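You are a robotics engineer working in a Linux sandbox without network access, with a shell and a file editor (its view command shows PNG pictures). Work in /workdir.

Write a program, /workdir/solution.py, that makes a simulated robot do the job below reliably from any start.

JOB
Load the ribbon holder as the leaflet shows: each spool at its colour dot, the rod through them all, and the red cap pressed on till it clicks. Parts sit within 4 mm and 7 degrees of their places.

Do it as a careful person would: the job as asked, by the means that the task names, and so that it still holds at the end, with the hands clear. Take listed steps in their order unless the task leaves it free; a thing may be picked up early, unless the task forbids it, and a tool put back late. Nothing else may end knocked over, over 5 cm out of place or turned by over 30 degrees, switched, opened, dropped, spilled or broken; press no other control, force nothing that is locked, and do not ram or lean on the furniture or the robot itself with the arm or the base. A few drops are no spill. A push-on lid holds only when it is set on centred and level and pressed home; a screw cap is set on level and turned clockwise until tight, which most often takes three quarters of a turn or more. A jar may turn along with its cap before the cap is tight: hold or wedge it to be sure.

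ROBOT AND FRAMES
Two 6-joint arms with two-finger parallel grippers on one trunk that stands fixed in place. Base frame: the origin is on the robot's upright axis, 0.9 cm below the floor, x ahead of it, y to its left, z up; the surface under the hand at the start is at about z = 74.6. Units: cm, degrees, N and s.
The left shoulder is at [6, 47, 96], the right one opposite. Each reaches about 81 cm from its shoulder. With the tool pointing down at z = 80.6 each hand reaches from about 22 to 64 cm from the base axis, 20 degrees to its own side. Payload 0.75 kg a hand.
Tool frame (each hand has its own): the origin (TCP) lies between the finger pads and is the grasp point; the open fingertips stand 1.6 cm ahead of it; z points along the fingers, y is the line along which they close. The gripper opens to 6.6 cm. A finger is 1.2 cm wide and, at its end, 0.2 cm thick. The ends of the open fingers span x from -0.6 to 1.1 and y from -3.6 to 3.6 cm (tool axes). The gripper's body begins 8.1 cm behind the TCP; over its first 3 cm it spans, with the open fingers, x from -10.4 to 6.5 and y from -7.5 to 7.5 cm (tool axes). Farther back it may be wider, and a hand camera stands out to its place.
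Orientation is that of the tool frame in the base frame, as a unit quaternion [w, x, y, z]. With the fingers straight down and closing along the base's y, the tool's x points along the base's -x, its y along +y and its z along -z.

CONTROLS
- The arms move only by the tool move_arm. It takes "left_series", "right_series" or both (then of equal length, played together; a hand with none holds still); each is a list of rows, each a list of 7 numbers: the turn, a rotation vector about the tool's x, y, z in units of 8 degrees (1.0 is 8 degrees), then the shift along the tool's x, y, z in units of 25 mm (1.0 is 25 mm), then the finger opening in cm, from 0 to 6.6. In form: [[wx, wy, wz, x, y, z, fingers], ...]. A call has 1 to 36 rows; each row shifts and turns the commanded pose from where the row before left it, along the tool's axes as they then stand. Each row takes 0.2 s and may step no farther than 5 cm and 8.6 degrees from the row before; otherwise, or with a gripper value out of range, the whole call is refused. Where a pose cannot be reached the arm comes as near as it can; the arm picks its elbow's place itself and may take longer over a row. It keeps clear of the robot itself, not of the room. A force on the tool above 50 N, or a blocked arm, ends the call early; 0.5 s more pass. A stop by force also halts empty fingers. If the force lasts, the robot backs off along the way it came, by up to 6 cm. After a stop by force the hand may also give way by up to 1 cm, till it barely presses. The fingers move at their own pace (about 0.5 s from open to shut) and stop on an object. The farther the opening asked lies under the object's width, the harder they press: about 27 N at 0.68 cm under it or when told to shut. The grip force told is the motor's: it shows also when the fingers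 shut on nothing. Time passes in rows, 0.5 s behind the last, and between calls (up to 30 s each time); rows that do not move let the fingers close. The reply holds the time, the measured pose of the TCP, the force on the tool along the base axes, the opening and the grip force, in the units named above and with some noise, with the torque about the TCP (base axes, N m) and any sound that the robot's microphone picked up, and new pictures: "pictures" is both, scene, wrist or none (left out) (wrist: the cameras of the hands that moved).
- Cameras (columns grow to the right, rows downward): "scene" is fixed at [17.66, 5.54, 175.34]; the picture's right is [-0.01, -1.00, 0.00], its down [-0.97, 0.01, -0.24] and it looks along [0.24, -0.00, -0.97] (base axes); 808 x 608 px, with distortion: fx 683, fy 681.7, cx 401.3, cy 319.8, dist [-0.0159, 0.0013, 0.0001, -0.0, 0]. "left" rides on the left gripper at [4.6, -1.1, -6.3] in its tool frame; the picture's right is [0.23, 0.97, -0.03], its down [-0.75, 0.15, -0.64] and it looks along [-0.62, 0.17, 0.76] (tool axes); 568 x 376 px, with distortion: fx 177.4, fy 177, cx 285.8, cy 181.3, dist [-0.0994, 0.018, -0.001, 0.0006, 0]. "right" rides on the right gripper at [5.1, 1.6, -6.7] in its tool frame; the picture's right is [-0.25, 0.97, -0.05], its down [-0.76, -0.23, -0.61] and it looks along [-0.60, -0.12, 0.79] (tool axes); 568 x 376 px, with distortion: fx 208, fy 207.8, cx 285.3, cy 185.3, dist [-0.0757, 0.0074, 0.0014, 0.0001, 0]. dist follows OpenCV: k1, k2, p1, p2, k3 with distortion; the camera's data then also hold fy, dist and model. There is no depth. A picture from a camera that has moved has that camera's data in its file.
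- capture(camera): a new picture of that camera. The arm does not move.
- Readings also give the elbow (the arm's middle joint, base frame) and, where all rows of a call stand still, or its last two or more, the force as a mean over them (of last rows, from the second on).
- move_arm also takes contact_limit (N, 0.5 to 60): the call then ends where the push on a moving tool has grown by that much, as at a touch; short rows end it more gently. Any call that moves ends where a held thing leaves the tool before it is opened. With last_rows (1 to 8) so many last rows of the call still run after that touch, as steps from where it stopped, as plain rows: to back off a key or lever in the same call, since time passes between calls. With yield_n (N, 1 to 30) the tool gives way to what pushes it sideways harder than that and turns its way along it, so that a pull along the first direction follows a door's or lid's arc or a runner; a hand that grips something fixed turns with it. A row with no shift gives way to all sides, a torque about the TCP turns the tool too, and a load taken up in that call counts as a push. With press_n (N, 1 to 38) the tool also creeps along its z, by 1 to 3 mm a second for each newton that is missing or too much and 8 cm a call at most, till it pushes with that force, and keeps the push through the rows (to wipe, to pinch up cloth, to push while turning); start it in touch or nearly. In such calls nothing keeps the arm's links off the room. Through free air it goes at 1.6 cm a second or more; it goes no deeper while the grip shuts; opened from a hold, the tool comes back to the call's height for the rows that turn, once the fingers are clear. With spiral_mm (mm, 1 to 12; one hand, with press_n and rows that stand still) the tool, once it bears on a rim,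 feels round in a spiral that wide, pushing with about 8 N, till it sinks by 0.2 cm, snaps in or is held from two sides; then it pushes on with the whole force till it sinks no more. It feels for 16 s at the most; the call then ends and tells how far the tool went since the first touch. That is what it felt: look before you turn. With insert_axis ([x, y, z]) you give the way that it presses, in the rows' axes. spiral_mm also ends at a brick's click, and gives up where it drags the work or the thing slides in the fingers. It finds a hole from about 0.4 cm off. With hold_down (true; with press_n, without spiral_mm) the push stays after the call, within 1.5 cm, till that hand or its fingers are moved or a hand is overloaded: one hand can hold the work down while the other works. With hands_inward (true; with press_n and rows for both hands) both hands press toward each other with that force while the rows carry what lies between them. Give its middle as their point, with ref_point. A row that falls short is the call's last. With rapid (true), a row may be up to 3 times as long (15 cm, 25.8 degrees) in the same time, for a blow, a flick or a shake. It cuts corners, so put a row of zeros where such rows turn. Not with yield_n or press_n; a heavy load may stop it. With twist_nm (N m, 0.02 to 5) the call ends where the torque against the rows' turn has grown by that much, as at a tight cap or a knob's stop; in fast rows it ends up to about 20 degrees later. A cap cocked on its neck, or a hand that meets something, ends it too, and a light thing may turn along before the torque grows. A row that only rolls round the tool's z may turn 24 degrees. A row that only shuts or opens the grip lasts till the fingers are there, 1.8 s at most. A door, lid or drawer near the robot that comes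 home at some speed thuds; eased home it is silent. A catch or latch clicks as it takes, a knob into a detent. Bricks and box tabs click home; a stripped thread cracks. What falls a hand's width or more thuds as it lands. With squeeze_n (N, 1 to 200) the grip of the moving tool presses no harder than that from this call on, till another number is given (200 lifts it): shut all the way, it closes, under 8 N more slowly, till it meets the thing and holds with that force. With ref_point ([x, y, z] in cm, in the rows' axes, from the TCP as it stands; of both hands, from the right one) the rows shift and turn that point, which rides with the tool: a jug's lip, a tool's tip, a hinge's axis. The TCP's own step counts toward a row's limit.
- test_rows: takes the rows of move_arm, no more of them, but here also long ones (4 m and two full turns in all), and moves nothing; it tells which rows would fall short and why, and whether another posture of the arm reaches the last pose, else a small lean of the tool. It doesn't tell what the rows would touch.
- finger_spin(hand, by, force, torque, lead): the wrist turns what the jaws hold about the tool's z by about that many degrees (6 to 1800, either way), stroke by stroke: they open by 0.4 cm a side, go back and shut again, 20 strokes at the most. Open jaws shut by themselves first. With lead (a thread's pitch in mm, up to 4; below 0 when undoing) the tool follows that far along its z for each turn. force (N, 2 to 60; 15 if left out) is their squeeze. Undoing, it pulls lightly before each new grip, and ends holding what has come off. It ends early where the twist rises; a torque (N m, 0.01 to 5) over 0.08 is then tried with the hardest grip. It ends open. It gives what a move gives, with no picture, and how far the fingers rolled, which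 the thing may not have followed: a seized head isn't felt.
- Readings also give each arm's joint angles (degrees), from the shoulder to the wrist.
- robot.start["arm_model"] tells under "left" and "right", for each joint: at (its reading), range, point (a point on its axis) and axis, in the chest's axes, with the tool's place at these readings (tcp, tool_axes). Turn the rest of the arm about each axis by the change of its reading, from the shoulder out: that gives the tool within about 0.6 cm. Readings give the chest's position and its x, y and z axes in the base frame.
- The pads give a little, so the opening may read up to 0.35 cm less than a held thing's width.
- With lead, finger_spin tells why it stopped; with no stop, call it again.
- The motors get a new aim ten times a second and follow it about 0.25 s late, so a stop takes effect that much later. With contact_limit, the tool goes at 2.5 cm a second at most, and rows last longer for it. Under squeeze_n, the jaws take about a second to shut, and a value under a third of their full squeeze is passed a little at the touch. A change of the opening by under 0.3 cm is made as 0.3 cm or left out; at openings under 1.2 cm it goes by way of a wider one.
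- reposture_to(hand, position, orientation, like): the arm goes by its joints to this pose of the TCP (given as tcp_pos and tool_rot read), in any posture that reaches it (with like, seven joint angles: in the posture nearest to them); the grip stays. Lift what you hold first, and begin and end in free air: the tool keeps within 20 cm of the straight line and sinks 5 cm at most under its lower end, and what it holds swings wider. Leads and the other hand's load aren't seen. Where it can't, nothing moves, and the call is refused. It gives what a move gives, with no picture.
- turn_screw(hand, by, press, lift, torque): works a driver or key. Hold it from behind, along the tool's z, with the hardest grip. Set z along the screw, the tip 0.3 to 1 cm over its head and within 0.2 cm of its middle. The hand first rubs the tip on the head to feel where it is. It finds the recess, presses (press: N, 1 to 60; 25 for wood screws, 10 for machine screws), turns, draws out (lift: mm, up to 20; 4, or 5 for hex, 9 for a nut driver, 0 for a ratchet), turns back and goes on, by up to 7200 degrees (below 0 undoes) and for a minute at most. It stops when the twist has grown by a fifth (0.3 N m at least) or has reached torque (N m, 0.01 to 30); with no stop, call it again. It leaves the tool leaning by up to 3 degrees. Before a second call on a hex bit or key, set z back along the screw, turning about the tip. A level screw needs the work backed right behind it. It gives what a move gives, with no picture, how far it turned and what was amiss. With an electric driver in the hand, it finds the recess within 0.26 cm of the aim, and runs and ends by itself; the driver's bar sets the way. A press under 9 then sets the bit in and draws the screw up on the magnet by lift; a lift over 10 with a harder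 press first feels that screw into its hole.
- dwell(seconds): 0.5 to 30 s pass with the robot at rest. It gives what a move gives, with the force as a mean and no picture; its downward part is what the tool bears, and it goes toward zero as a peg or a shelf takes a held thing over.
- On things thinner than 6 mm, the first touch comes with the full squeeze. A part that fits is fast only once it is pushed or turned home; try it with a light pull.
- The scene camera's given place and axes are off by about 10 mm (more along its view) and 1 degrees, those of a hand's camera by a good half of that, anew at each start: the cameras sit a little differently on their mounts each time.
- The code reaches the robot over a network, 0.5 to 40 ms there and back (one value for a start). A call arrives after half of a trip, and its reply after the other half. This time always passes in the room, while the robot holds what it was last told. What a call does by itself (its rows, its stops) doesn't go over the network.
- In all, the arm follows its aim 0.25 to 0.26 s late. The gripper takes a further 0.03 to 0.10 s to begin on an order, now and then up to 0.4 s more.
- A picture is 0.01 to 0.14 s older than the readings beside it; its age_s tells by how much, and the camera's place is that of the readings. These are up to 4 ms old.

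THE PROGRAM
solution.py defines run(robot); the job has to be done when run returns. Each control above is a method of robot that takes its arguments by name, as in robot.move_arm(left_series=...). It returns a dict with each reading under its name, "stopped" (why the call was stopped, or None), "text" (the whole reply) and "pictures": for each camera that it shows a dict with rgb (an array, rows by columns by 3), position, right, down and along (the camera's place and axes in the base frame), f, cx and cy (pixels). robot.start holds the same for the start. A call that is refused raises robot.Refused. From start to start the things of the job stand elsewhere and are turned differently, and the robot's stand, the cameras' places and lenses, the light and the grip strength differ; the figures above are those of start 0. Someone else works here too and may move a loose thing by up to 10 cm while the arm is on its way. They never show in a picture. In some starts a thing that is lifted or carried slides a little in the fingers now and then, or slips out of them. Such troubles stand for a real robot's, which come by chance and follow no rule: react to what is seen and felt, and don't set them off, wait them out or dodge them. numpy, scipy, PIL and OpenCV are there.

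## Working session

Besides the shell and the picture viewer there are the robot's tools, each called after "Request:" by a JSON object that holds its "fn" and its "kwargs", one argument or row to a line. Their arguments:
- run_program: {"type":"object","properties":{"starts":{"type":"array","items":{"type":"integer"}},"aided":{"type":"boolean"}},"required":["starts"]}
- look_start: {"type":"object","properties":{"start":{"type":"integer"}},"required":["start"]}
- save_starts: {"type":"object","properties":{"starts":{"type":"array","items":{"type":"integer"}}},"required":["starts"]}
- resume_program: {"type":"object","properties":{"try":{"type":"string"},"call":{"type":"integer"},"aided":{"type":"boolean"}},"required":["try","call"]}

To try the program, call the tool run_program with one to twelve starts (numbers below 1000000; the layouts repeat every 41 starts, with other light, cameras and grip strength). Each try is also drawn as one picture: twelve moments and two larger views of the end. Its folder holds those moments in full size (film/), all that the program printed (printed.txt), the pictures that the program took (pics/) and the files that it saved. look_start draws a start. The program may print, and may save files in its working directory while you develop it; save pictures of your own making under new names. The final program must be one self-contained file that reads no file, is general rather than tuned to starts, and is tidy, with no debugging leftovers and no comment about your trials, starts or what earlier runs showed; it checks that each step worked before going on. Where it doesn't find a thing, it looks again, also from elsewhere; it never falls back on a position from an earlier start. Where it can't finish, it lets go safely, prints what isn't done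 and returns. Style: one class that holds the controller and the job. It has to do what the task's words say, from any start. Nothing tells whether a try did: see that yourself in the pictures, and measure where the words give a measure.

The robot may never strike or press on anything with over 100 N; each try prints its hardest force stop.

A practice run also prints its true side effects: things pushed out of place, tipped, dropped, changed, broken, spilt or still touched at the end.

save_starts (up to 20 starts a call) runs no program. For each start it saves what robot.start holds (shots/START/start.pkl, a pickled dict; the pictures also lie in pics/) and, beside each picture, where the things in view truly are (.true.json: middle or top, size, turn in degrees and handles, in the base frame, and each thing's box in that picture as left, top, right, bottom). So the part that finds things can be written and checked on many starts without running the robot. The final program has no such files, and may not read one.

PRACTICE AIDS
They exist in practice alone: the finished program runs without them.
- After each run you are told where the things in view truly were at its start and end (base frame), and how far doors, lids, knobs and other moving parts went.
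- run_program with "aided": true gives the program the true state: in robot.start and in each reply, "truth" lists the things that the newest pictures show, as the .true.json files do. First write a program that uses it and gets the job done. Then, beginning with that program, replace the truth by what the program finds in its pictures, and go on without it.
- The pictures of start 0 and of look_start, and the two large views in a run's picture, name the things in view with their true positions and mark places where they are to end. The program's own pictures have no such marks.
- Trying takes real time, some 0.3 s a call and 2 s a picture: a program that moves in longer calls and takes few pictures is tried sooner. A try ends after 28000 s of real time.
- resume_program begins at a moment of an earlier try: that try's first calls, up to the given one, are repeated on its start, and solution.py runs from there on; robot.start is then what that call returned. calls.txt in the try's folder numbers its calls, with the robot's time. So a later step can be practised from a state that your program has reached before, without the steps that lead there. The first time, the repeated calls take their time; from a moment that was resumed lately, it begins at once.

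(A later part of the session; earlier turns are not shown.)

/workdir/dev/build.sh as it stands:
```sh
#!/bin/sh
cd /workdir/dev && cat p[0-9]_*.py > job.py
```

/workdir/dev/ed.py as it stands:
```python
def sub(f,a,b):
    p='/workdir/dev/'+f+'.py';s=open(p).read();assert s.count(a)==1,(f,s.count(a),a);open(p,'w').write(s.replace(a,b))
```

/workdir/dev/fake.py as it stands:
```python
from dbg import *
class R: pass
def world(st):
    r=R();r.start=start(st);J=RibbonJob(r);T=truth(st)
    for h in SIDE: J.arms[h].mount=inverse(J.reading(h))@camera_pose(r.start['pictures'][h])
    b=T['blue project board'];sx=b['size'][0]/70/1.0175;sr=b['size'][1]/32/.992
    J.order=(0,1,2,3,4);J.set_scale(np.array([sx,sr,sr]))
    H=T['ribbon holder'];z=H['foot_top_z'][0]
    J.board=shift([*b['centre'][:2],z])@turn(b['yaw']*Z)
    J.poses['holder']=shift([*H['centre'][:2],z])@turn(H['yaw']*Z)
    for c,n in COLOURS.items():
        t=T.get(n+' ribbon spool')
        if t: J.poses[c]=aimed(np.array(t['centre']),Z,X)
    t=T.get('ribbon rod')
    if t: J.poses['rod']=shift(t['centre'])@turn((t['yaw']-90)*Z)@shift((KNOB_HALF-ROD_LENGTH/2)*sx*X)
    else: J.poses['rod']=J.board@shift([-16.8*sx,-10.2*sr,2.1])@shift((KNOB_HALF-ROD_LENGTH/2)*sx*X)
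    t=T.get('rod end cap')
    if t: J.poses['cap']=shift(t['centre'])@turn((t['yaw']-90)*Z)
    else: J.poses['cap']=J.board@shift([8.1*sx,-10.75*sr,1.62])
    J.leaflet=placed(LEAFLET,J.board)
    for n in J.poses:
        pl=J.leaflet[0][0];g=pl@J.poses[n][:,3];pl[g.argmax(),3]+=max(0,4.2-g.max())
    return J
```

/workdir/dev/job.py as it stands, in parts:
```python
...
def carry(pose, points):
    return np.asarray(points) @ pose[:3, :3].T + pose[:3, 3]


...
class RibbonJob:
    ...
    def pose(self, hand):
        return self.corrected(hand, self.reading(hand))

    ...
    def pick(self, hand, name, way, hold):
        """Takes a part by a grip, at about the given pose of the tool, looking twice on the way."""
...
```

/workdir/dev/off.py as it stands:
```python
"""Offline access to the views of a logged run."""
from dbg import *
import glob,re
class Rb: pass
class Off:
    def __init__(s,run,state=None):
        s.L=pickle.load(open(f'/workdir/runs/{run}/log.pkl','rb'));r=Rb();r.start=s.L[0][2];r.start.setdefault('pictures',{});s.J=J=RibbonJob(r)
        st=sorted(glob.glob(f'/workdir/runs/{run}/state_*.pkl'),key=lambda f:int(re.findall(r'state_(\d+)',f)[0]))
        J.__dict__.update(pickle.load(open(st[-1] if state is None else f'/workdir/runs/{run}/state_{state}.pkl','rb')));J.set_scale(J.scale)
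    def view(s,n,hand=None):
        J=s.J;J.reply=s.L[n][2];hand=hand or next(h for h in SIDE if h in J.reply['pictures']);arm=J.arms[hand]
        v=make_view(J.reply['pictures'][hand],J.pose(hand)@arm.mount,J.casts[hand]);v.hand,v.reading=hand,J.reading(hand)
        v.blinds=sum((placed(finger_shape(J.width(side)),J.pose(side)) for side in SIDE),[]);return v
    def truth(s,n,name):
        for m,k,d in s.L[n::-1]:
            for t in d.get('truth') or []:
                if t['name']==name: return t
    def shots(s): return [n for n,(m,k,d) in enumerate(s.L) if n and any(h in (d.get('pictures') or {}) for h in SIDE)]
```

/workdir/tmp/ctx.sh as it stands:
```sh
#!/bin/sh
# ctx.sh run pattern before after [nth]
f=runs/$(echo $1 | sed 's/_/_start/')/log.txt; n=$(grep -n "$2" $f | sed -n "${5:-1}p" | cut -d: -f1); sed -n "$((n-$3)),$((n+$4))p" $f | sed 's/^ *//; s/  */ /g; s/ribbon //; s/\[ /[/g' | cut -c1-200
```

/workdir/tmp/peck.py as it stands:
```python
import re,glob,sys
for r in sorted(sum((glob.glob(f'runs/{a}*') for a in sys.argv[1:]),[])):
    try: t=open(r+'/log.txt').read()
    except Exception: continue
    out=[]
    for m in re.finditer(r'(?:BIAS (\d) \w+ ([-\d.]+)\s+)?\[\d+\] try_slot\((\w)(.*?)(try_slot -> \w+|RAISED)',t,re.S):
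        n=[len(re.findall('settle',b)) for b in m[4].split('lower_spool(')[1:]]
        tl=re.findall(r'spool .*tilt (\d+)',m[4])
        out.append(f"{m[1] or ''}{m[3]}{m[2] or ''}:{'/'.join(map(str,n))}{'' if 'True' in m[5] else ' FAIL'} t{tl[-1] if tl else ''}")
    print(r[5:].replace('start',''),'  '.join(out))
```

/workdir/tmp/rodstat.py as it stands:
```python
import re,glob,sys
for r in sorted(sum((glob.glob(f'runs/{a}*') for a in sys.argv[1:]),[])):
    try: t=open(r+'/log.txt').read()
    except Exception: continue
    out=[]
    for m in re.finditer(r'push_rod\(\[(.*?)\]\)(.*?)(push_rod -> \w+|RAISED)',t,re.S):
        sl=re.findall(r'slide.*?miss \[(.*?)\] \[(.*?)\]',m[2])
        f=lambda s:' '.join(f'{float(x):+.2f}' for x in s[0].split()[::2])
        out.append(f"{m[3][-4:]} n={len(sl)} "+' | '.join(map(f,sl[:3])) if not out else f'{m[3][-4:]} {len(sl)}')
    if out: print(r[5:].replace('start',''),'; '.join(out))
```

Request:
{"fn": "run_program", "kwargs": {
  "starts": [205,206,207,208,211,212,215],
  "aided": true
}}

```text
start 205: the program ran to its end; ended at 790 s after 364 calls; force stops 0; side effects: none; picture: runs/023_start205/film.png
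truly, at the start (base frame, cm): ribbon holder middle [44.4, -7.3, 78.1], turned 96.0 degrees; red ribbon spool middle [48.5, 13.0, 76.2], turned -33.0 degrees; green ribbon spool middle [51.3, 31.9, 76.2], turned -140.0 degrees; blue ribbon spool middle [49.4, -28.1, 76.2], turned -121.0 degrees; yellow ribbon spool middle [60.9, -23.0, 76.2], turned -37.0 degrees; black ribbon spool middle [35.4, -29.8, 76.2], turned 111.0 degrees; ribbon rod middle [36.1, 15.0, 77.2], turned 4.0 degrees; rod end cap middle [37.3, -9.5, 76.8], turned 4.0 degrees; blue project board middle [47.0, -0.8, 75.9], turned -86.0 degrees
truly, at the end (base frame, cm): ribbon holder middle [45.8, -1.3, 78.1], turned -95.0 degrees; red ribbon spool middle [46.2, 3.5, 79.0], turned 175.0 degrees; green ribbon spool middle [46.0, 1.1, 79.0], turned -5.0 degrees; blue ribbon spool middle [45.8, -1.3, 79.0], turned 175.0 degrees; yellow ribbon spool middle [45.6, -3.7, 79.0], turned 175.0 degrees; black ribbon spool middle [45.4, -6.0, 79.0], turned 175.0 degrees; ribbon rod middle [45.8, -1.0, 79.0], turned -5.0 degrees; rod end cap middle [45.2, -9.1, 79.0], turned 175.0 degrees
The holder is loaded.
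calls 364 real 1034 cpu 40 sim 790.0

start 206: the program ran to its end; ended at 781 s after 359 calls; force stops 0; side effects: none; picture: runs/023_start206/film.png
truly, at the start (base frame, cm): ribbon holder middle [46.0, -8.8, 83.7], turned -106.0 degrees; red ribbon spool middle [54.1, -28.1, 81.8], turned -93.0 degrees; black ribbon spool middle [50.4, 22.9, 81.8], turned -17.0 degrees; green ribbon spool middle [47.3, -33.4, 81.8], turned 141.0 degrees; blue ribbon spool middle [35.7, -26.1, 81.8], turned 160.0 degrees; yellow ribbon spool middle [67.5, 17.2, 81.3], turned 102.0 degrees; ribbon rod middle [34.6, 8.2, 82.8], turned 4.0 degrees; rod end cap middle [35.9, -17.4, 82.4], turned 4.0 degrees; blue project board middle [45.6, -8.3, 81.5], turned -86.0 degrees; leaflet middle [74.0, -8.2, 93.5], turned -85.0 degrees
truly, at the end (base frame, cm): ribbon holder middle [45.2, -6.2, 83.7], turned -88.0 degrees; red ribbon spool middle [45.0, -1.2, 84.6], turned -178.0 degrees; black ribbon spool middle [45.1, -3.7, 84.6], turned 2.0 degrees; green ribbon spool middle [45.2, -6.2, 84.6], turned -178.0 degrees; blue ribbon spool middle [45.3, -8.7, 84.6], turned -178.0 degrees; yellow ribbon spool middle [45.4, -11.2, 84.6], turned -178.0 degrees; ribbon rod middle [45.2, -6.0, 84.6], turned 2.0 degrees; rod end cap middle [45.5, -14.6, 84.6], turned 2.0 degrees; blue project board middle [45.6, -8.3, 81.5], turned -86.0 degrees
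The holder is loaded.
calls 359 real 957 cpu 46 sim 780.6

start 207: the program ran to its end; ended at 771 s after 358 calls; force stops 0; side effects: none; picture: runs/023_start207/film.png
truly, at the start (base frame, cm): ribbon holder middle [50.6, -0.9, 78.7], turned -84.0 degrees; red ribbon spool middle [39.9, -17.0, 76.7], turned 23.0 degrees; black ribbon spool middle [60.0, -28.3, 76.7], turned -119.0 degrees; green ribbon spool middle [58.1, 32.0, 76.7], turned 148.0 degrees; yellow ribbon spool middle [44.4, -30.2, 76.7], turned -174.0 degrees; blue ribbon spool middle [55.3, 23.9, 76.7], turned 104.0 degrees; ribbon rod middle [40.9, 20.3, 77.8], turned 1.0 degrees; rod end cap middle [41.0, -5.1, 77.3], turned 1.0 degrees; blue project board middle [51.6, 3.4, 76.4], turned -89.0 degrees
truly, at the end (base frame, cm): ribbon holder middle [48.2, -0.1, 78.7], turned -89.0 degrees; red ribbon spool middle [48.1, 4.9, 79.6], turned 1.0 degrees; black ribbon spool middle [48.2, 2.4, 79.6], turned -179.0 degrees; green ribbon spool middle [48.3, -0.1, 79.6], turned -179.0 degrees; yellow ribbon spool middle [48.3, -2.5, 79.6], turned -179.0 degrees; blue ribbon spool middle [48.4, -5.1, 79.6], turned -179.0 degrees; ribbon rod middle [48.2, 0.2, 79.6], turned 1.0 degrees; rod end cap middle [48.4, -8.3, 79.6], turned 1.0 degrees
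Trouble: the blue spool is not where it was.
The holder is loaded.
calls 358 real 1007 cpu 41 sim 770.7

start 208: the program ran to its end; ended at 794 s after 361 calls; force stops 0; side effects: none; picture: runs/023_start208/film.png
truly, at the start (base frame, cm): ribbon holder middle [48.7, -2.3, 72.1], turned 101.0 degrees; red ribbon spool middle [59.5, 19.8, 70.1], turned -62.0 degrees; yellow ribbon spool middle [54.6, -30.9, 70.1], turned 77.0 degrees; blue ribbon spool middle [55.4, 31.8, 69.9], turned -160.0 degrees; green ribbon spool middle [45.3, -24.2, 70.1], turned 180.0 degrees; black ribbon spool middle [61.6, -13.6, 70.1], turned -44.0 degrees; ribbon rod middle [40.4, 12.0, 71.2], turned 3.0 degrees; rod end cap middle [41.0, -12.6, 70.7], turned 3.0 degrees; blue project board middle [51.6, -4.1, 69.8], turned -87.0 degrees; leaflet middle [80.4, -1.7, 81.7], turned -86.0 degrees
truly, at the end (base frame, cm): ribbon holder middle [47.3, -1.0, 72.1], turned -89.0 degrees; red ribbon spool middle [47.2, 3.8, 73.1], turned 1.0 degrees; yellow ribbon spool middle [47.3, 1.4, 73.1], turned 1.0 degrees; blue ribbon spool middle [47.3, -1.0, 73.1], turned -179.0 degrees; green ribbon spool middle [47.4, -3.4, 73.1], turned -179.0 degrees; black ribbon spool middle [47.4, -5.8, 73.1], turned -179.0 degrees; ribbon rod middle [47.3, -0.7, 73.1], turned 1.0 degrees
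Trouble: the holder is not where it was.
The holder is loaded.
calls 361 real 1027 cpu 50 sim 793.5

start 211: the program ran to its end; ended at 999 s after 421 calls; force stops 0; side effects: none; picture: runs/023_start211/film.png
truly, at the start (base frame, cm): ribbon holder middle [50.6, -2.3, 84.4], turned -173.0 degrees; red ribbon spool middle [59.1, -30.1, 82.5], turned 134.0 degrees; blue ribbon spool middle [54.1, 29.4, 82.5], turned 139.0 degrees; green ribbon spool middle [46.1, -41.3, 82.5], turned -152.0 degrees; black ribbon spool middle [40.8, -21.5, 82.5], turned 5.0 degrees; yellow ribbon spool middle [51.1, 17.6, 82.5], turned 118.0 degrees; ribbon rod middle [36.9, 11.0, 83.5], turned 5.0 degrees; rod end cap middle [38.4, -14.9, 83.0], turned 5.0 degrees; blue project board middle [48.5, -5.6, 82.2], turned -85.0 degrees; leaflet middle [74.1, -3.5, 94.1], turned -85.0 degrees
truly, at the end (base frame, cm): ribbon holder middle [48.2, 0.7, 84.4], turned -83.0 degrees; red ribbon spool middle [47.6, 5.7, 85.4], turned -173.0 degrees; blue ribbon spool middle [47.9, 3.2, 85.4], turned 7.0 degrees; green ribbon spool middle [48.2, 0.6, 85.4], turned -173.0 degrees; black ribbon spool middle [48.5, -1.9, 85.4], turned -173.0 degrees; yellow ribbon spool middle [48.8, -4.4, 85.4], turned 7.0 degrees; ribbon rod middle [48.2, 0.9, 85.4], turned 7.0 degrees; rod end cap middle [49.2, -7.7, 85.4], turned 7.0 degrees
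Trouble: the views of the holder disagree.
Trouble: stopped in row 27 (left hand): the held thing left the tool; the commanded pose is now the measured one.
The holder is loaded.
calls 421 real 1251 cpu 57 sim 999.0

start 212: the program ran to its end; ended at 823 s after 362 calls; force stops 0; side effects: none; picture: runs/023_start212/film.png
truly, at the start (base frame, cm): ribbon holder middle [43.1, -3.5, 81.1], turned 135.0 degrees; red ribbon spool middle [46.7, 28.2, 79.3], turned -12.0 degrees; black ribbon spool middle [49.1, 21.9, 79.3], turned 25.0 degrees; blue ribbon spool middle [34.9, -23.8, 79.3], turned 65.0 degrees; green ribbon spool middle [54.0, -22.6, 79.3], turned -65.0 degrees; yellow ribbon spool middle [44.7, -29.5, 79.3], turned -67.0 degrees; ribbon rod middle [33.9, 14.0, 80.3], turned -174.0 degrees; rod end cap middle [36.2, -12.2, 79.8], turned 6.0 degrees; blue project board middle [45.9, -2.5, 78.9], turned -84.0 degrees; leaflet middle [71.4, 0.3, 90.9], turned -84.0 degrees
truly, at the end (base frame, cm): ribbon holder middle [43.8, -4.1, 81.1], turned -91.0 degrees; red ribbon spool middle [43.9, 1.0, 82.1], turned 179.0 degrees; black ribbon spool middle [43.8, -1.5, 82.1], turned 179.0 degrees; blue ribbon spool middle [43.8, -4.1, 82.1], turned 179.0 degrees; green ribbon spool middle [43.7, -6.7, 82.1], turned 179.0 degrees; yellow ribbon spool middle [43.7, -9.2, 82.1], turned 179.0 degrees; ribbon rod middle [43.8, -3.8, 82.1], turned -1.0 degrees; rod end cap middle [43.6, -12.6, 82.1], turned -1.0 degrees
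Trouble: the blue spool is not where it was.
The holder is loaded.
calls 362 real 1049 cpu 40 sim 823.4

start 215: the program ran to its end; ended at 882 s after 406 calls; force stops 0; side effects: none; picture: runs/023_start215/film.png
truly, at the start (base frame, cm): ribbon holder middle [42.2, -24.2, 75.8], turned -89.0 degrees; red ribbon spool middle [44.8, -36.5, 73.9], turned 61.0 degrees; black ribbon spool middle [51.6, 6.4, 73.9], turned 125.0 degrees; green ribbon spool middle [31.3, -57.4, 73.4], turned -178.0 degrees; yellow ribbon spool middle [45.8, -2.0, 73.9], turned -60.0 degrees; blue ribbon spool middle [27.9, -46.4, 73.9], turned 139.0 degrees; ribbon rod middle [33.6, -1.0, 74.9], turned 173.0 degrees; rod end cap middle [30.0, -26.3, 74.4], turned -7.0 degrees; blue project board middle [41.3, -19.3, 73.6], turned -97.0 degrees; leaflet middle [68.3, -22.6, 85.6], turned -97.0 degrees
truly, at the end (base frame, cm): ribbon holder middle [41.7, -3.5, 75.8], turned -90.0 degrees; red ribbon spool middle [41.7, 1.4, 76.7], turned 0.0 degrees; black ribbon spool middle [41.7, -1.1, 76.7], turned 0.0 degrees; green ribbon spool middle [41.7, -3.5, 76.7], turned 180.0 degrees; yellow ribbon spool middle [41.7, -6.0, 76.7], turned 180.0 degrees; blue ribbon spool middle [41.6, -8.5, 76.7], turned 180.0 degrees; ribbon rod middle [41.7, -3.3, 76.7], turned 0.0 degrees; rod end cap middle [41.6, -11.8, 76.7], turned 0.0 degrees; blue project board middle [41.2, -19.2, 73.6], turned -97.0 degrees
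The holder is loaded.
calls 406 real 1079 cpu 47 sim 881.7
```

```bash
cd /workdir && export OMP_NUM_THREADS=1 && python3 tmp/peck.py 023; python3 tmp/rodstat.py 023; sh tmp/ctx.sh 023_211 RAISED 12 50 2 | grep -v "look_at\|inspect" | cut -c1-170; grep -c snap runs/023*/log.txt
```

```text
023_205 l:1/1 t91  r:1/1 t91  r:1/1 t90  l:1/1 t90  r:1/1 t90
023_206 r:1/1 t90  l:1/1 t91  r:1/1 t90  l:1/1 t90  r:1/1 t90
023_207 r:1/1 t90  l:1/1 t90  l:1/1 t90  r:1/1 t90  r:1/1 t90
023_208 l:1/1 t90  r:1/1 t91  l:1/1 t90  r:1/1 t90  r:1/1 t90
023_211 r:1/1 t90  l:1/2 t88  r:1/1 t89  l:1/1 t90  r:1/1 t90
023_212 l:1/1 t90  r:1/1 t91  r:1/1 t90  l:1/1 t91  r:1/1 t90
023_215 r:1/1 t90  r:1/1 t90  r:1/1 t90  l:1/1 t90  r:1/1 t89
023_205 alse n=4 -0.03 -0.07 | +0.33 +0.04 | +0.37 -0.07; alse 4; True 18
023_206 True n=18 +0.04 +0.06 | +0.07 +0.04 | +0.06 -0.08
023_207 True n=18 +0.04 -0.12 | -0.07 +0.11 | +0.05 -0.04
023_208 True n=17 -0.16 -0.10 | +0.05 +0.03 | +0.06 +0.05
023_211 True n=19 -0.13 -0.18 | +0.03 +0.01 | -0.08 +0.10
023_212 True n=19 -0.04 -0.13 | +0.05 -0.07 | -0.05 -0.08
023_215 True n=18 +0.00 -0.01 | -0.03 +0.06 | +0.06 -0.02
[108] slide(left,[44.07 8.82 89.28]) ..109 miss [0.17 -0.09 0.13] [0.03 -0.06 0.13] F [-6.6, 4.9, 0.3]
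[109] settle(left,[44.19 7.71 88.28],[-0.12 1.11 1.01],0.15) ..112 miss [0.08 0.01 0.12] [0.25 0.43 0.16] F [-4.8, 3.8, 2.2]
fit 71 c113 holder 174 0.95 at [51. 5.78 81.55] ax -174.6/0.4 d [0.16 -0.77 -0.5 0.03 -0.02 0.03] err [0.2 -0.02 0.15] true yaw -174.0 tilt 0
[113] slide(left,[44.36 6.7 87.38],0.50) ..114 miss [-0.38 -0.06 -0.08] [-0.75 -0.09 -0.27] F [-6.5, 5.7, 2.9]
[114] slide(left,[44.46 5.59 86.38],0.50) ..115 miss [0.05 0.07 -0.16] [-0.08 -0.11 0.05] F [-5.3, 3.9, 3.3]
[115] open_to(left,0,0.40) -> 0.99
[116] put_down(left,[47.32 -4.93 86.37])
~[117] holder [50.9, 5.8, 84.4] -> [50.2, 6.0, 86.0] yaw -175.0 tilt 2
[116] slide(left,[44.46 5.59 89.38]) ..117 miss [-0.61 0.22 -1.23] [-1.37 -1.42 -0.3 ] F [3.2, -2.3, -9.2]
~[118] holder [50.2, 6.0, 86.0] -> [38.8, -3.6, 89.8] yaw 24.0 tilt 45
~[119] holder [38.8, -3.6, 89.8] -> [47.6, 0.8, 84.4] yaw -81.0 tilt 0
[119] !! stopped in row 27 (left hand): the held thing left the tool; the commanded pose is now the measured one {'stopped in row 27 (left hand)': 'the held thing left th
RAISED stopped in row 27 (left hand): the held thing left the tool; the commanded pose is now the measured one in travel
Trouble: stopped in row 27 (left hand): the held thing left the tool; the commanded pose is now the measured one.
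[119] work()
[119] release(left)
[119] open_to(left,1.60,0.31) -> 1.62
[120] slide(left,[46.12 -4.49 96.94]) ..121 miss [-0.18 0.08 -0.11] [-0.03 -0.46 -0.07] F [0.7, -0.2, -4.3]
[121] missing()
[121] find(holder)
[121] travel(left,[47.75 4.34 96.89]) ..123 miss [-0.2 0.14 -0.06] [-0.74 0.01 -0.61] F [9.4, -7.7, 0.4]
fit 72 c124 holder 54 0.21 at [46.57 2.32 87.99] ax -81.8/3.0 d [-0.02 0.19 4.39 -0.52 -0.63 0.54] err [-1.03 1.52 6.58] true yaw -81.0 tilt 0
fit 73 c124 holder 54 0.25 at [67.15 1.69 81.49] ax -86.0/0.1 d [-0.08 -0.07 0.46 -0.62 0.09 -0.11] err [19.55 0.89 0.08] true yaw -81.0 tilt 0
fit 74 c124 holder 257 0.98 at [47.73 1. 81.42] ax -81.3/-0.0 d [-0.09 0.01 -0.43 -0.15 -0.05 -0.18] err [0.13 0.2 0.02] true yaw -81.0 tilt 0
find -> .
missing -> [0, 3, 1, 2, 4, 'rod', 'cap']
[124] set_holder()
set_holder -> False
[124] seat_spool(0)
[124] find(0)
[124] travel(right,[60.74 -34.32 95.89]) ..126 miss [-0.01 -0.25 0.03] [0.76 -0.44 0.63] F [-17.4, -0.3, -3.0]
fit 75 c127 red spool 157 0.98 at [59.32 -29.94 82.34] ax -63.2/85.4 d [-0. -1.62 2.46 -0.08 0.01 -0.12] err [0.22 0.16 -0.16] true yaw 134.0 tilt 0
find -> .
[127] fetch(0,.,.)
[127] pick(right,0,.,[59.2 -29.89 83.54])
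[127] travel(right,[56.11 -27.48 88.08]) ..128 miss [0.14 0.63 0.52] [-1.83 -0.38 -1.48] F [1.3, 1.8, 3.7]
fit 76 c129 red spool 150 1.00 at [59.32 -29.75 82.59] ax -147.9/89.4 d [0. -4.41 1.28 0.23 0.15 0.15] err [0.22 0.35 0.09] true yaw 134.0 tilt 0
[129] slide(right,[56.68 -27.59 86.95]) ..130 miss [0.05 -0.47 0.12] [0.4 -0.3 0.42] F [-8.3, -5.4, 1.8]
[130] settle(right,[57.5 -28.27 85.89],[-0.82 0.68 1.06],0.15) ..133 miss [0.03 -0.01 -0.05] [0.03 0.04 -0.15] F [-8.0, -5.4, 1.5]
fit 77 c134 red spool 134 0.99 at [59.35 -29.75 82.55] ax -147.1/89.3 d [-0. -0.03 -0.14 -0.04 0.02 -0.03] err [0.25 0.35 0.05] true yaw 134.0 tilt 0
[134] slide(right,[58.35 -28.94 84.79],0.50) ..135 miss [0.02 -0.09 -0.07] [0.17 0.11 -0.18] F [-9.0, -5.1, 2.4]
[135] slide(right,[59.18 -29.62 83.73],0.50) ..136 miss [-0.02 -0.1 -0.05] [0.17 0.13 -0.2 ] F [-9.8, -5.2, 3.0]
[136] open_to(right,4.01,0.40) -> 5.13
fetch -> right
~[138] red spool [59.3, -30.0, 82.5] -> [37.7, 4.4, 92.1] yaw 30.0 tilt 87
[137] travel(right,[38.26 3.48 92.38]) ..138 miss [-0.25 -0.28 -0.12] [0.6 -0.85 0.17] F [2.0, 1.7, 3.2]
[138] gauge(right)
fit 78 c139 x 66 1.00 at [37.85 4.42 92.09] ax -81.0/3.3 d [-0. -2.55 0.14 0.05 0.01 -0.03] 
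fit 79 c139 x 66 1.00 at [37.85 4.42 92.09] ax -81.0/3.4 d [0. 2.38 0.14 -0.03 0.01 0.06] 
fit 80 c139 x 56 0.89 at [37.84 4.44 92.09] ax -80.9/2.9 d [-0. -7.13 0.24 0.28 0. 0.16] 
fit 81 c139 x 66 1.00 at [37.85 4.42 92.09] ax -81.0/3.4 d [0. 7.32 0.14 -0.16 0.01 0.04] 
fit 82 c139 x 20 0.50 at [37.8 4.49 91.1 ] ax -82.5/-10.3 d [-0. 1.07 -1.2 -0. -0.02 0.05] 
fit 83 c139 x 30 0.26 at [37.91 4.09 92.31] ax -80.4/12.7 d [-0. 4.01 0.6 -0.18 0.02 -0.07] 
fit 84 c139 x 19 0.49 at [37.89 4.58 91.23] ax -82.1/-14.1 d [0. -1.13 -0.79 0.06 0.08 -0.15] 
[139] try_slot(right)
~[140] red spool [37.8, 4.4, 92.1] -> [47.3, 5.4, 91.1] yaw 8.0 tilt 90
[139] travel(right,[47.23 4.3 91.84]) ..140 miss [0.34 -0.03 -0.74] [0.22 -0.19 0.86] F [-8.1, -5.7, 0.3]
runs/023_start205/log.txt:1
runs/023_start206/log.txt:1
runs/023_start207/log.txt:1
runs/023_start208/log.txt:1
runs/023_start211/log.txt:1
runs/023_start212/log.txt:1
runs/023_start215/log.txt:1
```

```bash
cd /workdir && for f in $(grep -l "left the tool" runs/*/log.txt); do echo $f $(grep -n "RAISED.*left the tool" $f | cut -d: -f1 | while read n; do head -$n $f | grep "pick(" | tail -1 | sed 's/^ *//' | cut -c1-28; sed -n ${n}p $f | sed 's/.* in //'; head -$n $f | grep -c "pick(";  done); done; grep -l "left the tool" runs/*/printed.txt | wc -l; ls -d runs/*/ | wc -l; for f in runs/01[4-9]*/log.txt runs/02*/log.txt; do m=$(grep "~.*holder" $f | sed 's/.*tilt //' | sort -n | tail -1); echo -n "$m "; done
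```

```text
runs/012_start4/log.txt
runs/015_start20/log.txt [40] pick(right,holder,.,[42 travel 1
runs/023_start211/log.txt [106] pick(left,holder,.,[44 travel 1
2
80
2 3 0  13 1 35 44 8 3 2 2 2 24 3 3 3 2 3 2 2 2 33 3  11 2 2 2 2 2 2 2 13  3 2 2 1 2 3 2 2 2 2 3 2 11 1 2 2 2 2 3 35 45 7 1 
```

```bash
cd /workdir && cat tmp/plan2.py; sh tmp/ctx.sh 023_205 "push_rod(" 14 40 | grep -v "look_at\|inspect\|spool" | cut -c1-170
```

```text
import sys;sys.path.insert(0,'tmp')
from plan import *
from scipy.optimize import least_squares
for st in map(int,sys.argv[1:]):
  for dx in (0,1.0,2.0):
    def mod(J,fl=False):
        for h in SIDE:
            P=tool((25,10*SIDE[h],73),90*SIDE[h],-35);J.arms[h].offset=joints_of_pose(h,shift(dx*X)@P)-joints_of_pose(h,P)
        if fl: J.order=(4,3,2,1,0);J.poses[CAP]=J.poses[CAP]@turn(180*Z);m=J.middle(ROD);J.poses[ROD]=shift(m)@turn(180*Z)@shift(-m)@J.poses[ROD]
    sim(st,mod);sim(st,lambda J:mod(J,True))
[218] settle(left,[45.11 25.33 79.1 ],[-0.01 1. -0.01],0.12) ..220 miss [0.01 -0.09 -0.02] [0.24 0.09 0.07] F [-6.4, 3.1, 3.9]
[220] sight(left,right)
[220] travel(right,[38.71 2.45 87.7 ]) ..221 miss [-0.22 0.24 0.37] [-0.24 -1.13 -0.49] F [-5.6, -9.7, -0.2]
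fit 113 c222 holder 142 0.73 at [45.61 -1.22 75. ] ax -89.7/0.5 d [-0.04 0.17 -0.22 0. 0.27 0.01] err [0.51 -0.42 -0.23] true yaw -90.0 tilt 0
[222] travel(right,[47.28 -0.18 88.35]) ..223 miss [0.02 0.19 0.09] [0.96 0.85 1.01] F [-7.9, -5.6, 1.4]
fit 114 c224 holder 116 0.87 at [45.48 -1.2 75.05] ax -89.7/0.4 d [0.16 0.09 0.08 -0.03 -0.13 0.06] err [0.38 -0.4 -0.17] true yaw -90.0 tilt 0
fit 115 c224 rod 155 0.86 at [44.93 24.53 78.63] ax -89.2/-0.9 d [0. 1.63 0.25 0.04 -0.22 0.18] err [0.24 -0.21 -0.29] true yaw 0.0 tilt 90
~[225] rod [44.8, 17.2, 78.8] -> [45.1, 15.2, 79.0] yaw -8.0 tilt 88
[224] settle(left,[45.54 23.19 79.11],[-0.01 1. -0.01],.,5) ..226 miss [-0.02 -0.06 -0.03] [0.28 0.03 -0.02] F [-6.5, 2.6, 3.6]
[226] back_holder()
[226] travel(right,[45.53 -11.73 78.52]) ..227 miss [-0.11 -0.02 0.25] [-0.5 0.22 -0.46] F [-3.4, -0.3, 3.1]
[227] slide(right,[45.52 -9.73 78.51],0.40) ..228 miss [0.25 -0.09 -0.29] [-0.21 -0.48 0.02] F [-8.7, -5.5, 2.5]
[228] push_rod([0. 0.4 0. ])
~[229] rod [45.2, 15.1, 78.7] -> [45.0, 14.5, 78.6] yaw 7.0 tilt 92
[228] slide(left,[45.55 22.42 79.17],0.35) ..229 miss [-0.03 0.1 -0.07] [-0.25 -0.55 0.75] F [-6.5, 3.3, 1.8]
~[230] rod [45.0, 14.5, 78.6] -> [45.7, 14.1, 78.8] yaw 9.0 tilt 91
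[229] slide(left,[45.55 21.42 79.18],0.35) ..230 miss [0.33 0.72 0.04] [0.68 -0.08 -1.27] F [-5.5, 6.7, 4.1]
[230] slide(left,[45.56 20.42 79.19],0.35) ..231 miss [0.37 1.51 -0.07] [0.84 -0.18 -0.96] F [-6.6, 9.0, 4.2]
[231] relax(left)
fit 116 c233 holder 55 0.92 at [45.56 -1.61 75.09] ax -90.4/0.1 d [-0.06 0.3 -0.69 0.42 0.08 0.04] err [0.26 -0.21 -0.13] true yaw -91.0 tilt 0
~[234] rod [45.7, 13.9, 78.7] -> [45.0, 15.2, 78.9] yaw 3.0 tilt 91
[233] slide(left,[45.92 23.4 79.33],0.35) ..234 miss [-0.27 -0.18 -0.08] [-0.4 0.25 0.44] F [5.9, -1.9, -5.2]
push_rod -> False
[234] push_rod([0. 2.2 0. ])
~[235] rod [45.0, 15.2, 78.9] -> [45.6, 14.5, 78.9] yaw 13.0 tilt 93
[234] slide(left,[45.92 22.5 79.59],0.35) ..235 miss [0.2 0.01 -0.02] [0.36 0.15 0.01] F [0.2, 0.6, -5.7]
~[236] rod [45.6, 14.5, 78.9] -> [45.5, 13.9, 78.8] yaw 14.0 tilt 93
[235] slide(left,[45.91 21.5 79.59],0.35) ..236 miss [0.04 0.36 -0.12] [0.31 -0.25 -0.01] F [-6.8, 4.6, 2.7]
[236] slide(left,[45.9 20.5 79.6],0.35) ..237 miss [0.33 1.34 -0.15] [0.44 -0.55 -0.39] F [-9.3, 9.8, 2.6]
[237] relax(left)
fit 117 c239 holder 54 0.92 at [45.57 -1.65 75.11] ax -90.3/-0.1 d [-0.09 0.16 0.05 0.03 0.02 0.02] err [0.27 -0.25 -0.12] true yaw -91.0 tilt 0
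~[240] rod [45.7, 13.9, 78.7] -> [45.1, 15.0, 79.2] yaw 9.0 tilt 92
[239] slide(left,[45.92 23.31 79.68],0.35) ..240 miss [-0.22 -0.37 0.06] [-0.25 0.62 -0.02] F [7.8, -3.3, -5.8]
push_rod -> False
[240] push_rod([-0. -1.8 -0. ])
~[241] rod [45.1, 15.0, 79.2] -> [45.0, 14.1, 79.1] yaw -10.0 tilt 88
[240] slide(left,[45.92 22.27 79.1 ],0.35) ..241 miss [-0.3 -0.16 0.05] [-0.31 0.56 -0.32] F [-4.0, 0.4, 3.1]
~[242] rod [45.0, 14.1, 79.1] -> [45.7, 13.1, 79.0] yaw -6.0 tilt 89
[241] slide(left,[45.91 21.27 79.1 ],0.35) ..242 miss [0.29 -0.23 0.03] [0.55 0. 0.05] F [-6.5, 4.0, 2.9]
~[243] rod [45.7, 13.1, 79.0] -> [45.6, 12.2, 79.0] yaw -6.0 tilt 89
[242] slide(left,[45.91 20.27 79.1 ],0.35) ..243 miss [0.23 -0.15 -0.03] [0.54 0.25 -0.13] F [-7.4, 2.9, 2.7]
~[244] rod [45.6, 12.2, 79.0] -> [45.5, 11.1, 79.1] yaw -5.0 tilt 89
[243] slide(left,[45.9 19.27 79.1 ],0.35) ..244 miss [0.05 -0.18 0.09] [0.25 0.08 -0.41] F [-6.2, 3.1, 2.9]
~[245] rod [45.5, 11.1, 79.1] -> [45.5, 10.3, 79.0] yaw -5.0 tilt 89
[244] slide(left,[45.9 18.27 79.1 ],0.35) ..245 miss [0.19 0.02 0.03] [0.11 -0.28 0.32] F [-6.6, 3.0, 3.1]
~[246] rod [45.5, 10.3, 79.0] -> [45.4, 9.5, 79.0] yaw -7.0 tilt 89
[245] slide(left,[45.89 17.27 79.1 ],0.35) ..246 miss [0. 0.21 -0.01] [0.01 -0.28 0.19] F [-6.5, 3.7, 2.3]
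~[247] rod [45.4, 9.5, 79.0] -> [45.3, 8.4, 79.0] yaw -7.0 tilt 89
[246] slide(left,[45.89 16.27 79.09],0.35) ..247 miss [-0.05 0.12 -0. ] [0.11 -0.31 0.22] F [-5.8, 4.0, 2.1]
~[248] rod [45.3, 8.4, 79.0] -> [45.3, 7.4, 79.0] yaw -7.0 tilt 89
[247] slide(left,[45.88 15.27 79.09],0.35) ..248 miss [-0.03 0.1 -0.01] [0.08 -0.26 0.38] F [-6.7, 4.7, 2.8]
~[249] rod [45.3, 7.4, 79.0] -> [45.3, 6.5, 79.0] yaw -9.0 tilt 88
```

```bash
cd /workdir && export OMP_NUM_THREADS=1 && for f in runs/01[4-9]*/log.txt runs/02*/log.txt; do m=$(grep "~.*holder" $f | sed 's/.*tilt //' | sort -n | tail -1); if [ "${m:-0}" -gt 10 ]; then echo "== $f"; n=$(grep -n "~.*holder.*tilt $m\$" $f | head -1 | cut -d: -f1); sed -n "$((n-5)),$((n+3))p" $f | sed 's/^ *//; s/  */ /g; s/ribbon //' | grep "~\|open_to\|RAISED" | cut -c1-110; fi; done
```

```text
== runs/014_start25/log.txt
~[60] holder [50.1, -7.4, 77.4] -> [49.7, -7.7, 79.6] yaw 13.0 tilt 1
~[61] holder [49.7, -7.7, 79.6] -> [42.8, -2.2, 78.5] yaw -94.0 tilt 13
~[62] holder [42.8, -2.2, 78.5] -> [43.1, -2.1, 77.5] yaw -90.0 tilt 1
== runs/014_start32/log.txt
~[54] holder [43.5, 0.0, 73.1] -> [42.8, 0.7, 74.5] yaw 72.0 tilt 2
~[55] holder [42.8, 0.7, 74.5] -> [42.1, 3.0, 81.7] yaw -116.0 tilt 35
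~[56] holder [42.1, 3.0, 81.7] -> [43.0, 1.1, 74.4] yaw 179.0 tilt 1
== runs/014_start36/log.txt
~[81] holder [50.7, 3.1, 80.4] -> [50.2, 3.5, 82.0] yaw -179.0 tilt 1
~[82] holder [50.2, 3.5, 82.0] -> [56.9, 9.6, 87.4] yaw 24.0 tilt 44
~[83] holder [56.9, 9.6, 87.4] -> [47.8, -0.4, 81.7] yaw -91.0 tilt 16
== runs/015_start20/log.txt
[64] open_to(right,0,0.40) -> 0.97
~[66] holder [47.3, -4.8, 81.7] -> [46.8, -5.3, 83.1] yaw 3.0 tilt 3
~[67] holder [46.8, -5.3, 83.1] -> [37.0, 1.3, 88.2] yaw 160.0 tilt 24
~[68] holder [37.0, 1.3, 88.2] -> [44.5, -4.6, 82.8] yaw -92.0 tilt 10
~[69] holder [44.5, -4.6, 82.8] -> [44.6, -4.4, 81.9] yaw -90.0 tilt 2
== runs/016_start34/log.txt
[51] open_to(right,0,0.40) -> 0.99
~[53] holder [44.2, -6.0, 81.5] -> [43.7, -6.8, 83.1] yaw 1.0 tilt 1
~[54] holder [43.7, -6.8, 83.1] -> [54.2, -10.2, 88.1] yaw 161.0 tilt 33
~[55] holder [54.2, -10.2, 88.1] -> [45.9, -3.0, 82.4] yaw -90.0 tilt 2
~[56] holder [45.9, -3.0, 82.4] -> [46.2, -2.3, 81.5] yaw -90.0 tilt 0
== runs/018_start101/log.txt
[53] open_to(right,0,0.40) -> 0.93
~[55] holder [44.8, -15.5, 78.3] -> [44.3, -15.4, 80.7] yaw 64.0 tilt 2
~[56] holder [44.3, -15.4, 80.7] -> [50.6, -6.2, 84.7] yaw -151.0 tilt 11
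~[57] holder [50.6, -6.2, 84.7] -> [44.5, -2.0, 80.3] yaw -90.0 tilt 1
~[58] holder [44.5, -2.0, 80.3] -> [44.8, -2.1, 78.4] yaw -90.0 tilt 1
== runs/020_start108/log.txt
[56] open_to(right,3.16,0.40) -> 4.51
~[58] holder [40.9, -11.6, 74.0] -> [40.4, -12.3, 75.9] yaw 20.0 tilt 13
~[59] holder [40.4, -12.3, 75.9] -> [36.9, -4.5, 75.1] yaw -90.0 tilt 9
== runs/022_start19/log.txt
[56] open_to(right,0,0.40) -> 0.93
~[58] holder [44.7, -15.4, 78.3] -> [44.3, -15.4, 80.8] yaw 64.0 tilt 1
~[59] holder [44.3, -15.4, 80.8] -> [50.7, -6.6, 84.5] yaw -150.0 tilt 11
~[60] holder [50.7, -6.6, 84.5] -> [44.6, -2.3, 80.2] yaw -90.0 tilt 1
~[61] holder [44.6, -2.3, 80.2] -> [45.0, -2.5, 78.4] yaw -91.0 tilt 0
== runs/023_start208/log.txt
[53] open_to(right,0,0.40) -> 0.93
~[55] holder [50.9, -8.1, 72.1] -> [50.2, -8.8, 73.6] yaw 101.0 tilt 1
~[56] holder [50.2, -8.8, 73.6] -> [43.3, 0.0, 78.8] yaw -60.0 tilt 35
~[57] holder [43.3, 0.0, 78.8] -> [51.0, -8.0, 73.6] yaw 179.0 tilt 3
~[58] holder [51.0, -8.0, 73.6] -> [51.6, -7.8, 72.1] yaw 179.0 tilt 0
== runs/023_start211/log.txt
[115] open_to(left,0,0.40) -> 0.99
~[117] holder [50.9, 5.8, 84.4] -> [50.2, 6.0, 86.0] yaw -175.0 tilt 2
~[118] holder [50.2, 6.0, 86.0] -> [38.8, -3.6, 89.8] yaw 24.0 tilt 45
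~[119] holder [38.8, -3.6, 89.8] -> [47.6, 0.8, 84.4] yaw -81.0 tilt 0
RAISED stopped in row 27 (left hand): the held thing left the tool; the commanded pose is now the measured one
```

```bash
cd /workdir && export OMP_NUM_THREADS=1 && cat tmp/plan.py; cat > tmp/t1.py <<'E'
import sys;sys.path.insert(0,'dev')
from off import *
o=Off('023_start205');J=o.J
for n in range(218,231):
    J.reply=o.L[n][2];t=o.truth(n,'ribbon rod');P=J.pose('left')@inverse(KNOB_GRIP.pose)
    print(n,t['centre'],t['yaw'],t['tilt'],carry(P,7.7*X),np.array(t['centre'])-carry(P,7.7*X),J.reply['left_joint angles'])
print(t)
E
python3 tmp/t1.py
```

```text
import sys,time;sys.path.insert(0,'dev')
from fake import *
def sim(st,mod=None):
    J=world(st);out=[]
    if mod: mod(J)
    J.find=lambda n:None
    def pick(hand,name,way,hold):
        a=J.arms[hand];a.load,a.grip=name,inverse(way.pose);out.append(f'{hand[0]}:{str(name)[0]}({leeway(hand,hold):.0f},{J.clearance(hand,hold,J.solids(name),min(way.width+1.6,6.6)):.1f})')
    def put(hand,hold):
        a=J.arms[hand];J.poses[a.load]=hold@a.grip;a.load=None;out.append(f'>({leeway(hand,hold):.0f})')
    J.pick,J.put_down=pick,put;t=time.time()
    try:
        for k in range(5):
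            if not J.set_holder(): break
        out.append(f'[H {J.work_rating(J.poses["holder"]):.1f} {bearing(J.poses["holder"][:3,0]):.0f}]')
        for c in (J.order[k] for k in (0,4,2,1,3)):
            if c not in J.poses: continue
            hands=J.seat_rolls(c)
            h=J.fetch(c,hands,list(SPOOL_GRIPS.values()));J.arms[h].load=None;J.poses[c]=J.seat(c)
        J.fetch('rod',['left'],[KNOB_GRIP]);J.arms['left'].load=None;J.poses['rod']=J.seat(ROD)
        J.lay_ready(CAP,['right'],[CAP_GRIP],END_GRIPS);out.append(str(carry(inverse(J.board),J.middle(CAP))[:2]))
        J.fetch('cap',['right'],[CAP_GRIP])
    except RuntimeError as e: out.append('FAIL '+str(e))
    print(st,f'{time.time()-t:.0f}s',' '.join(out),flush=True)
if __name__=='__main__':
    for st in map(int,sys.argv[1:]):
        sim(st)
        def flip(J):
            J.order=(4,3,2,1,0);J.poses[CAP]=J.poses[CAP]@turn(180*Z);m=J.middle(ROD);J.poses[ROD]=shift(m)@turn(180*Z)@shift(-m)@J.poses[ROD]
        sim(st,flip)
218 [44.5, 18.8, 78.6] 3.0 90 [44.96 18.17 78.38] [-0.46  0.63  0.22] [12.0, 31.8, 0.0, 108.6, 53.7, 47.1, 62.1]
219 [45.0, 17.4, 78.9] 1.0 90 [45.45 16.76 78.71] [-0.45  0.64  0.19] [13.8, 32.0, 0.0, 107.7, 54.8, 45.9, 63.1]
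220 [44.8, 17.3, 78.8] 0.0 90 [45.21 16.64 78.59] [-0.41  0.66  0.21] [14.0, 32.1, 0.0, 107.8, 55.0, 46.0, 62.6]
221 [44.8, 17.3, 78.8] 0.0 90 [45.22 16.64 78.6 ] [-0.42  0.66  0.2 ] [14.0, 32.2, 0.0, 107.8, 55.0, 46.0, 62.6]
222 [44.8, 17.2, 78.8] 0.0 90 [45.22 16.64 78.6 ] [-0.42  0.56  0.2 ] [14.0, 32.2, 0.0, 107.8, 55.0, 46.0, 62.6]
223 [44.8, 17.2, 78.8] 0.0 90 [45.22 16.64 78.6 ] [-0.42  0.56  0.2 ] [14.0, 32.2, 0.0, 107.8, 55.0, 46.0, 62.6]
224 [44.8, 17.2, 78.8] 0.0 90 [45.22 16.64 78.6 ] [-0.42  0.56  0.2 ] [14.0, 32.2, 0.0, 107.8, 55.0, 46.0, 62.6]
225 [45.1, 15.2, 79.0] -8.0 88 [45.51 14.61 78.79] [-0.41  0.59  0.21] [16.0, 33.8, 0.0, 105.4, 56.7, 46.4, 62.9]
226 [45.2, 15.1, 78.7] 4.0 91 [45.57 14.52 78.79] [-0.37  0.58 -0.09] [16.3, 33.4, 0.0, 105.8, 56.8, 45.6, 63.1]
227 [45.2, 15.1, 78.7] 4.0 91 [45.57 14.51 78.79] [-0.37  0.59 -0.09] [16.3, 33.4, 0.0, 105.8, 56.8, 45.6, 63.1]
228 [45.2, 15.1, 78.7] 4.0 91 [45.57 14.51 78.79] [-0.37  0.59 -0.09] [16.3, 33.4, 0.0, 105.8, 56.8, 45.6, 63.1]
229 [45.0, 14.5, 78.6] 7.0 92 [45.43 13.91 78.67] [-0.43  0.59 -0.07] [17.3, 33.7, 0.0, 104.7, 55.0, 45.5, 65.0]
230 [45.7, 14.1, 78.8] 9.0 91 [46.11 13.52 78.85] [-0.41  0.58 -0.05] [17.7, 33.8, 0.0, 104.3, 56.0, 44.9, 66.7]
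{'name': 'ribbon rod', 'centre': [45.7, 14.1, 78.8], 'size': [2.0, 2.0, 17.0], 'yaw': 9.0, 'tilt': 91, 'foot_top_z': [77.4, 80.2]}
```

```bash
cd /workdir && python3 - <<'E'
import sys; sys.path.insert(0,'dev')
from ed import sub
sub('p9_job','-2 * Z, 4 * Y))','-2 * Z, 4 * Y, -4 * Y))')
E
sh dev/build.sh; sh tmp/ctx.sh 015_20 RAISED 6 3 1; sh tmp/ctx.sh 015_20 RAISED 6 3 2
```

```text
[48] open_to(right,0,0.40) -> 0.97
[49] put_down(right,[45.71 4.94 83.62])
~[50] holder [48.8, -4.5, 81.7] -> [48.1, -4.8, 83.3] yaw 2.0 tilt 2
[49] slide(right,[42.3 -4.84 86.4 ]) ..50 miss [-0.57 -0.08 -1.03] [1.69 -1.12 0.28] F [2.7, 2.6, -10.1]
~[51] holder [48.1, -4.8, 83.3] -> [47.3, -4.8, 81.7] yaw 2.0 tilt 0
[51] !! stopped in row 4 (right hand): the held thing left the tool; the commanded pose is now the measured one {'stopped in row 4 (right hand)': 'the held thing left the tool; the commanded pose is n
RAISED stopped in row 4 (right hand): the held thing left the tool; the commanded pose is now the measured one in travel
Trouble: stopped in row 4 (right hand): the held thing left the tool; the commanded pose is now the measured one.
[51] work()
[51] release(right)
find -> .
[133] fetch(2,.,.)
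[133] pick(right,2,.,[34.77 -25.94 80.7 ])
[133] travel(right,[31.84 -23.48 85.32]) ..134 miss [0.49 0.17 0.19] [-0.95 -1.31 0.44] F [0.7, 0.6, 3.1]
~[135] blue spool [34.6, -26.2, 79.7] -> [40.8, -26.1, 79.7] yaw -86.0 tilt 0
fit 82 c135 blue spool 15 0.10 at [35.66 -24.89 80.19] ax -37.9/89.5 d [-0. -4.9 -0.09 0.69 1.38 0.15] err [-5.14 1.21 0.49] true yaw -86.0 tilt 0
RAISED the blue spool is not where it was in pick
Trouble: the blue spool is not where it was.
[135] work()
[135] missing()
```

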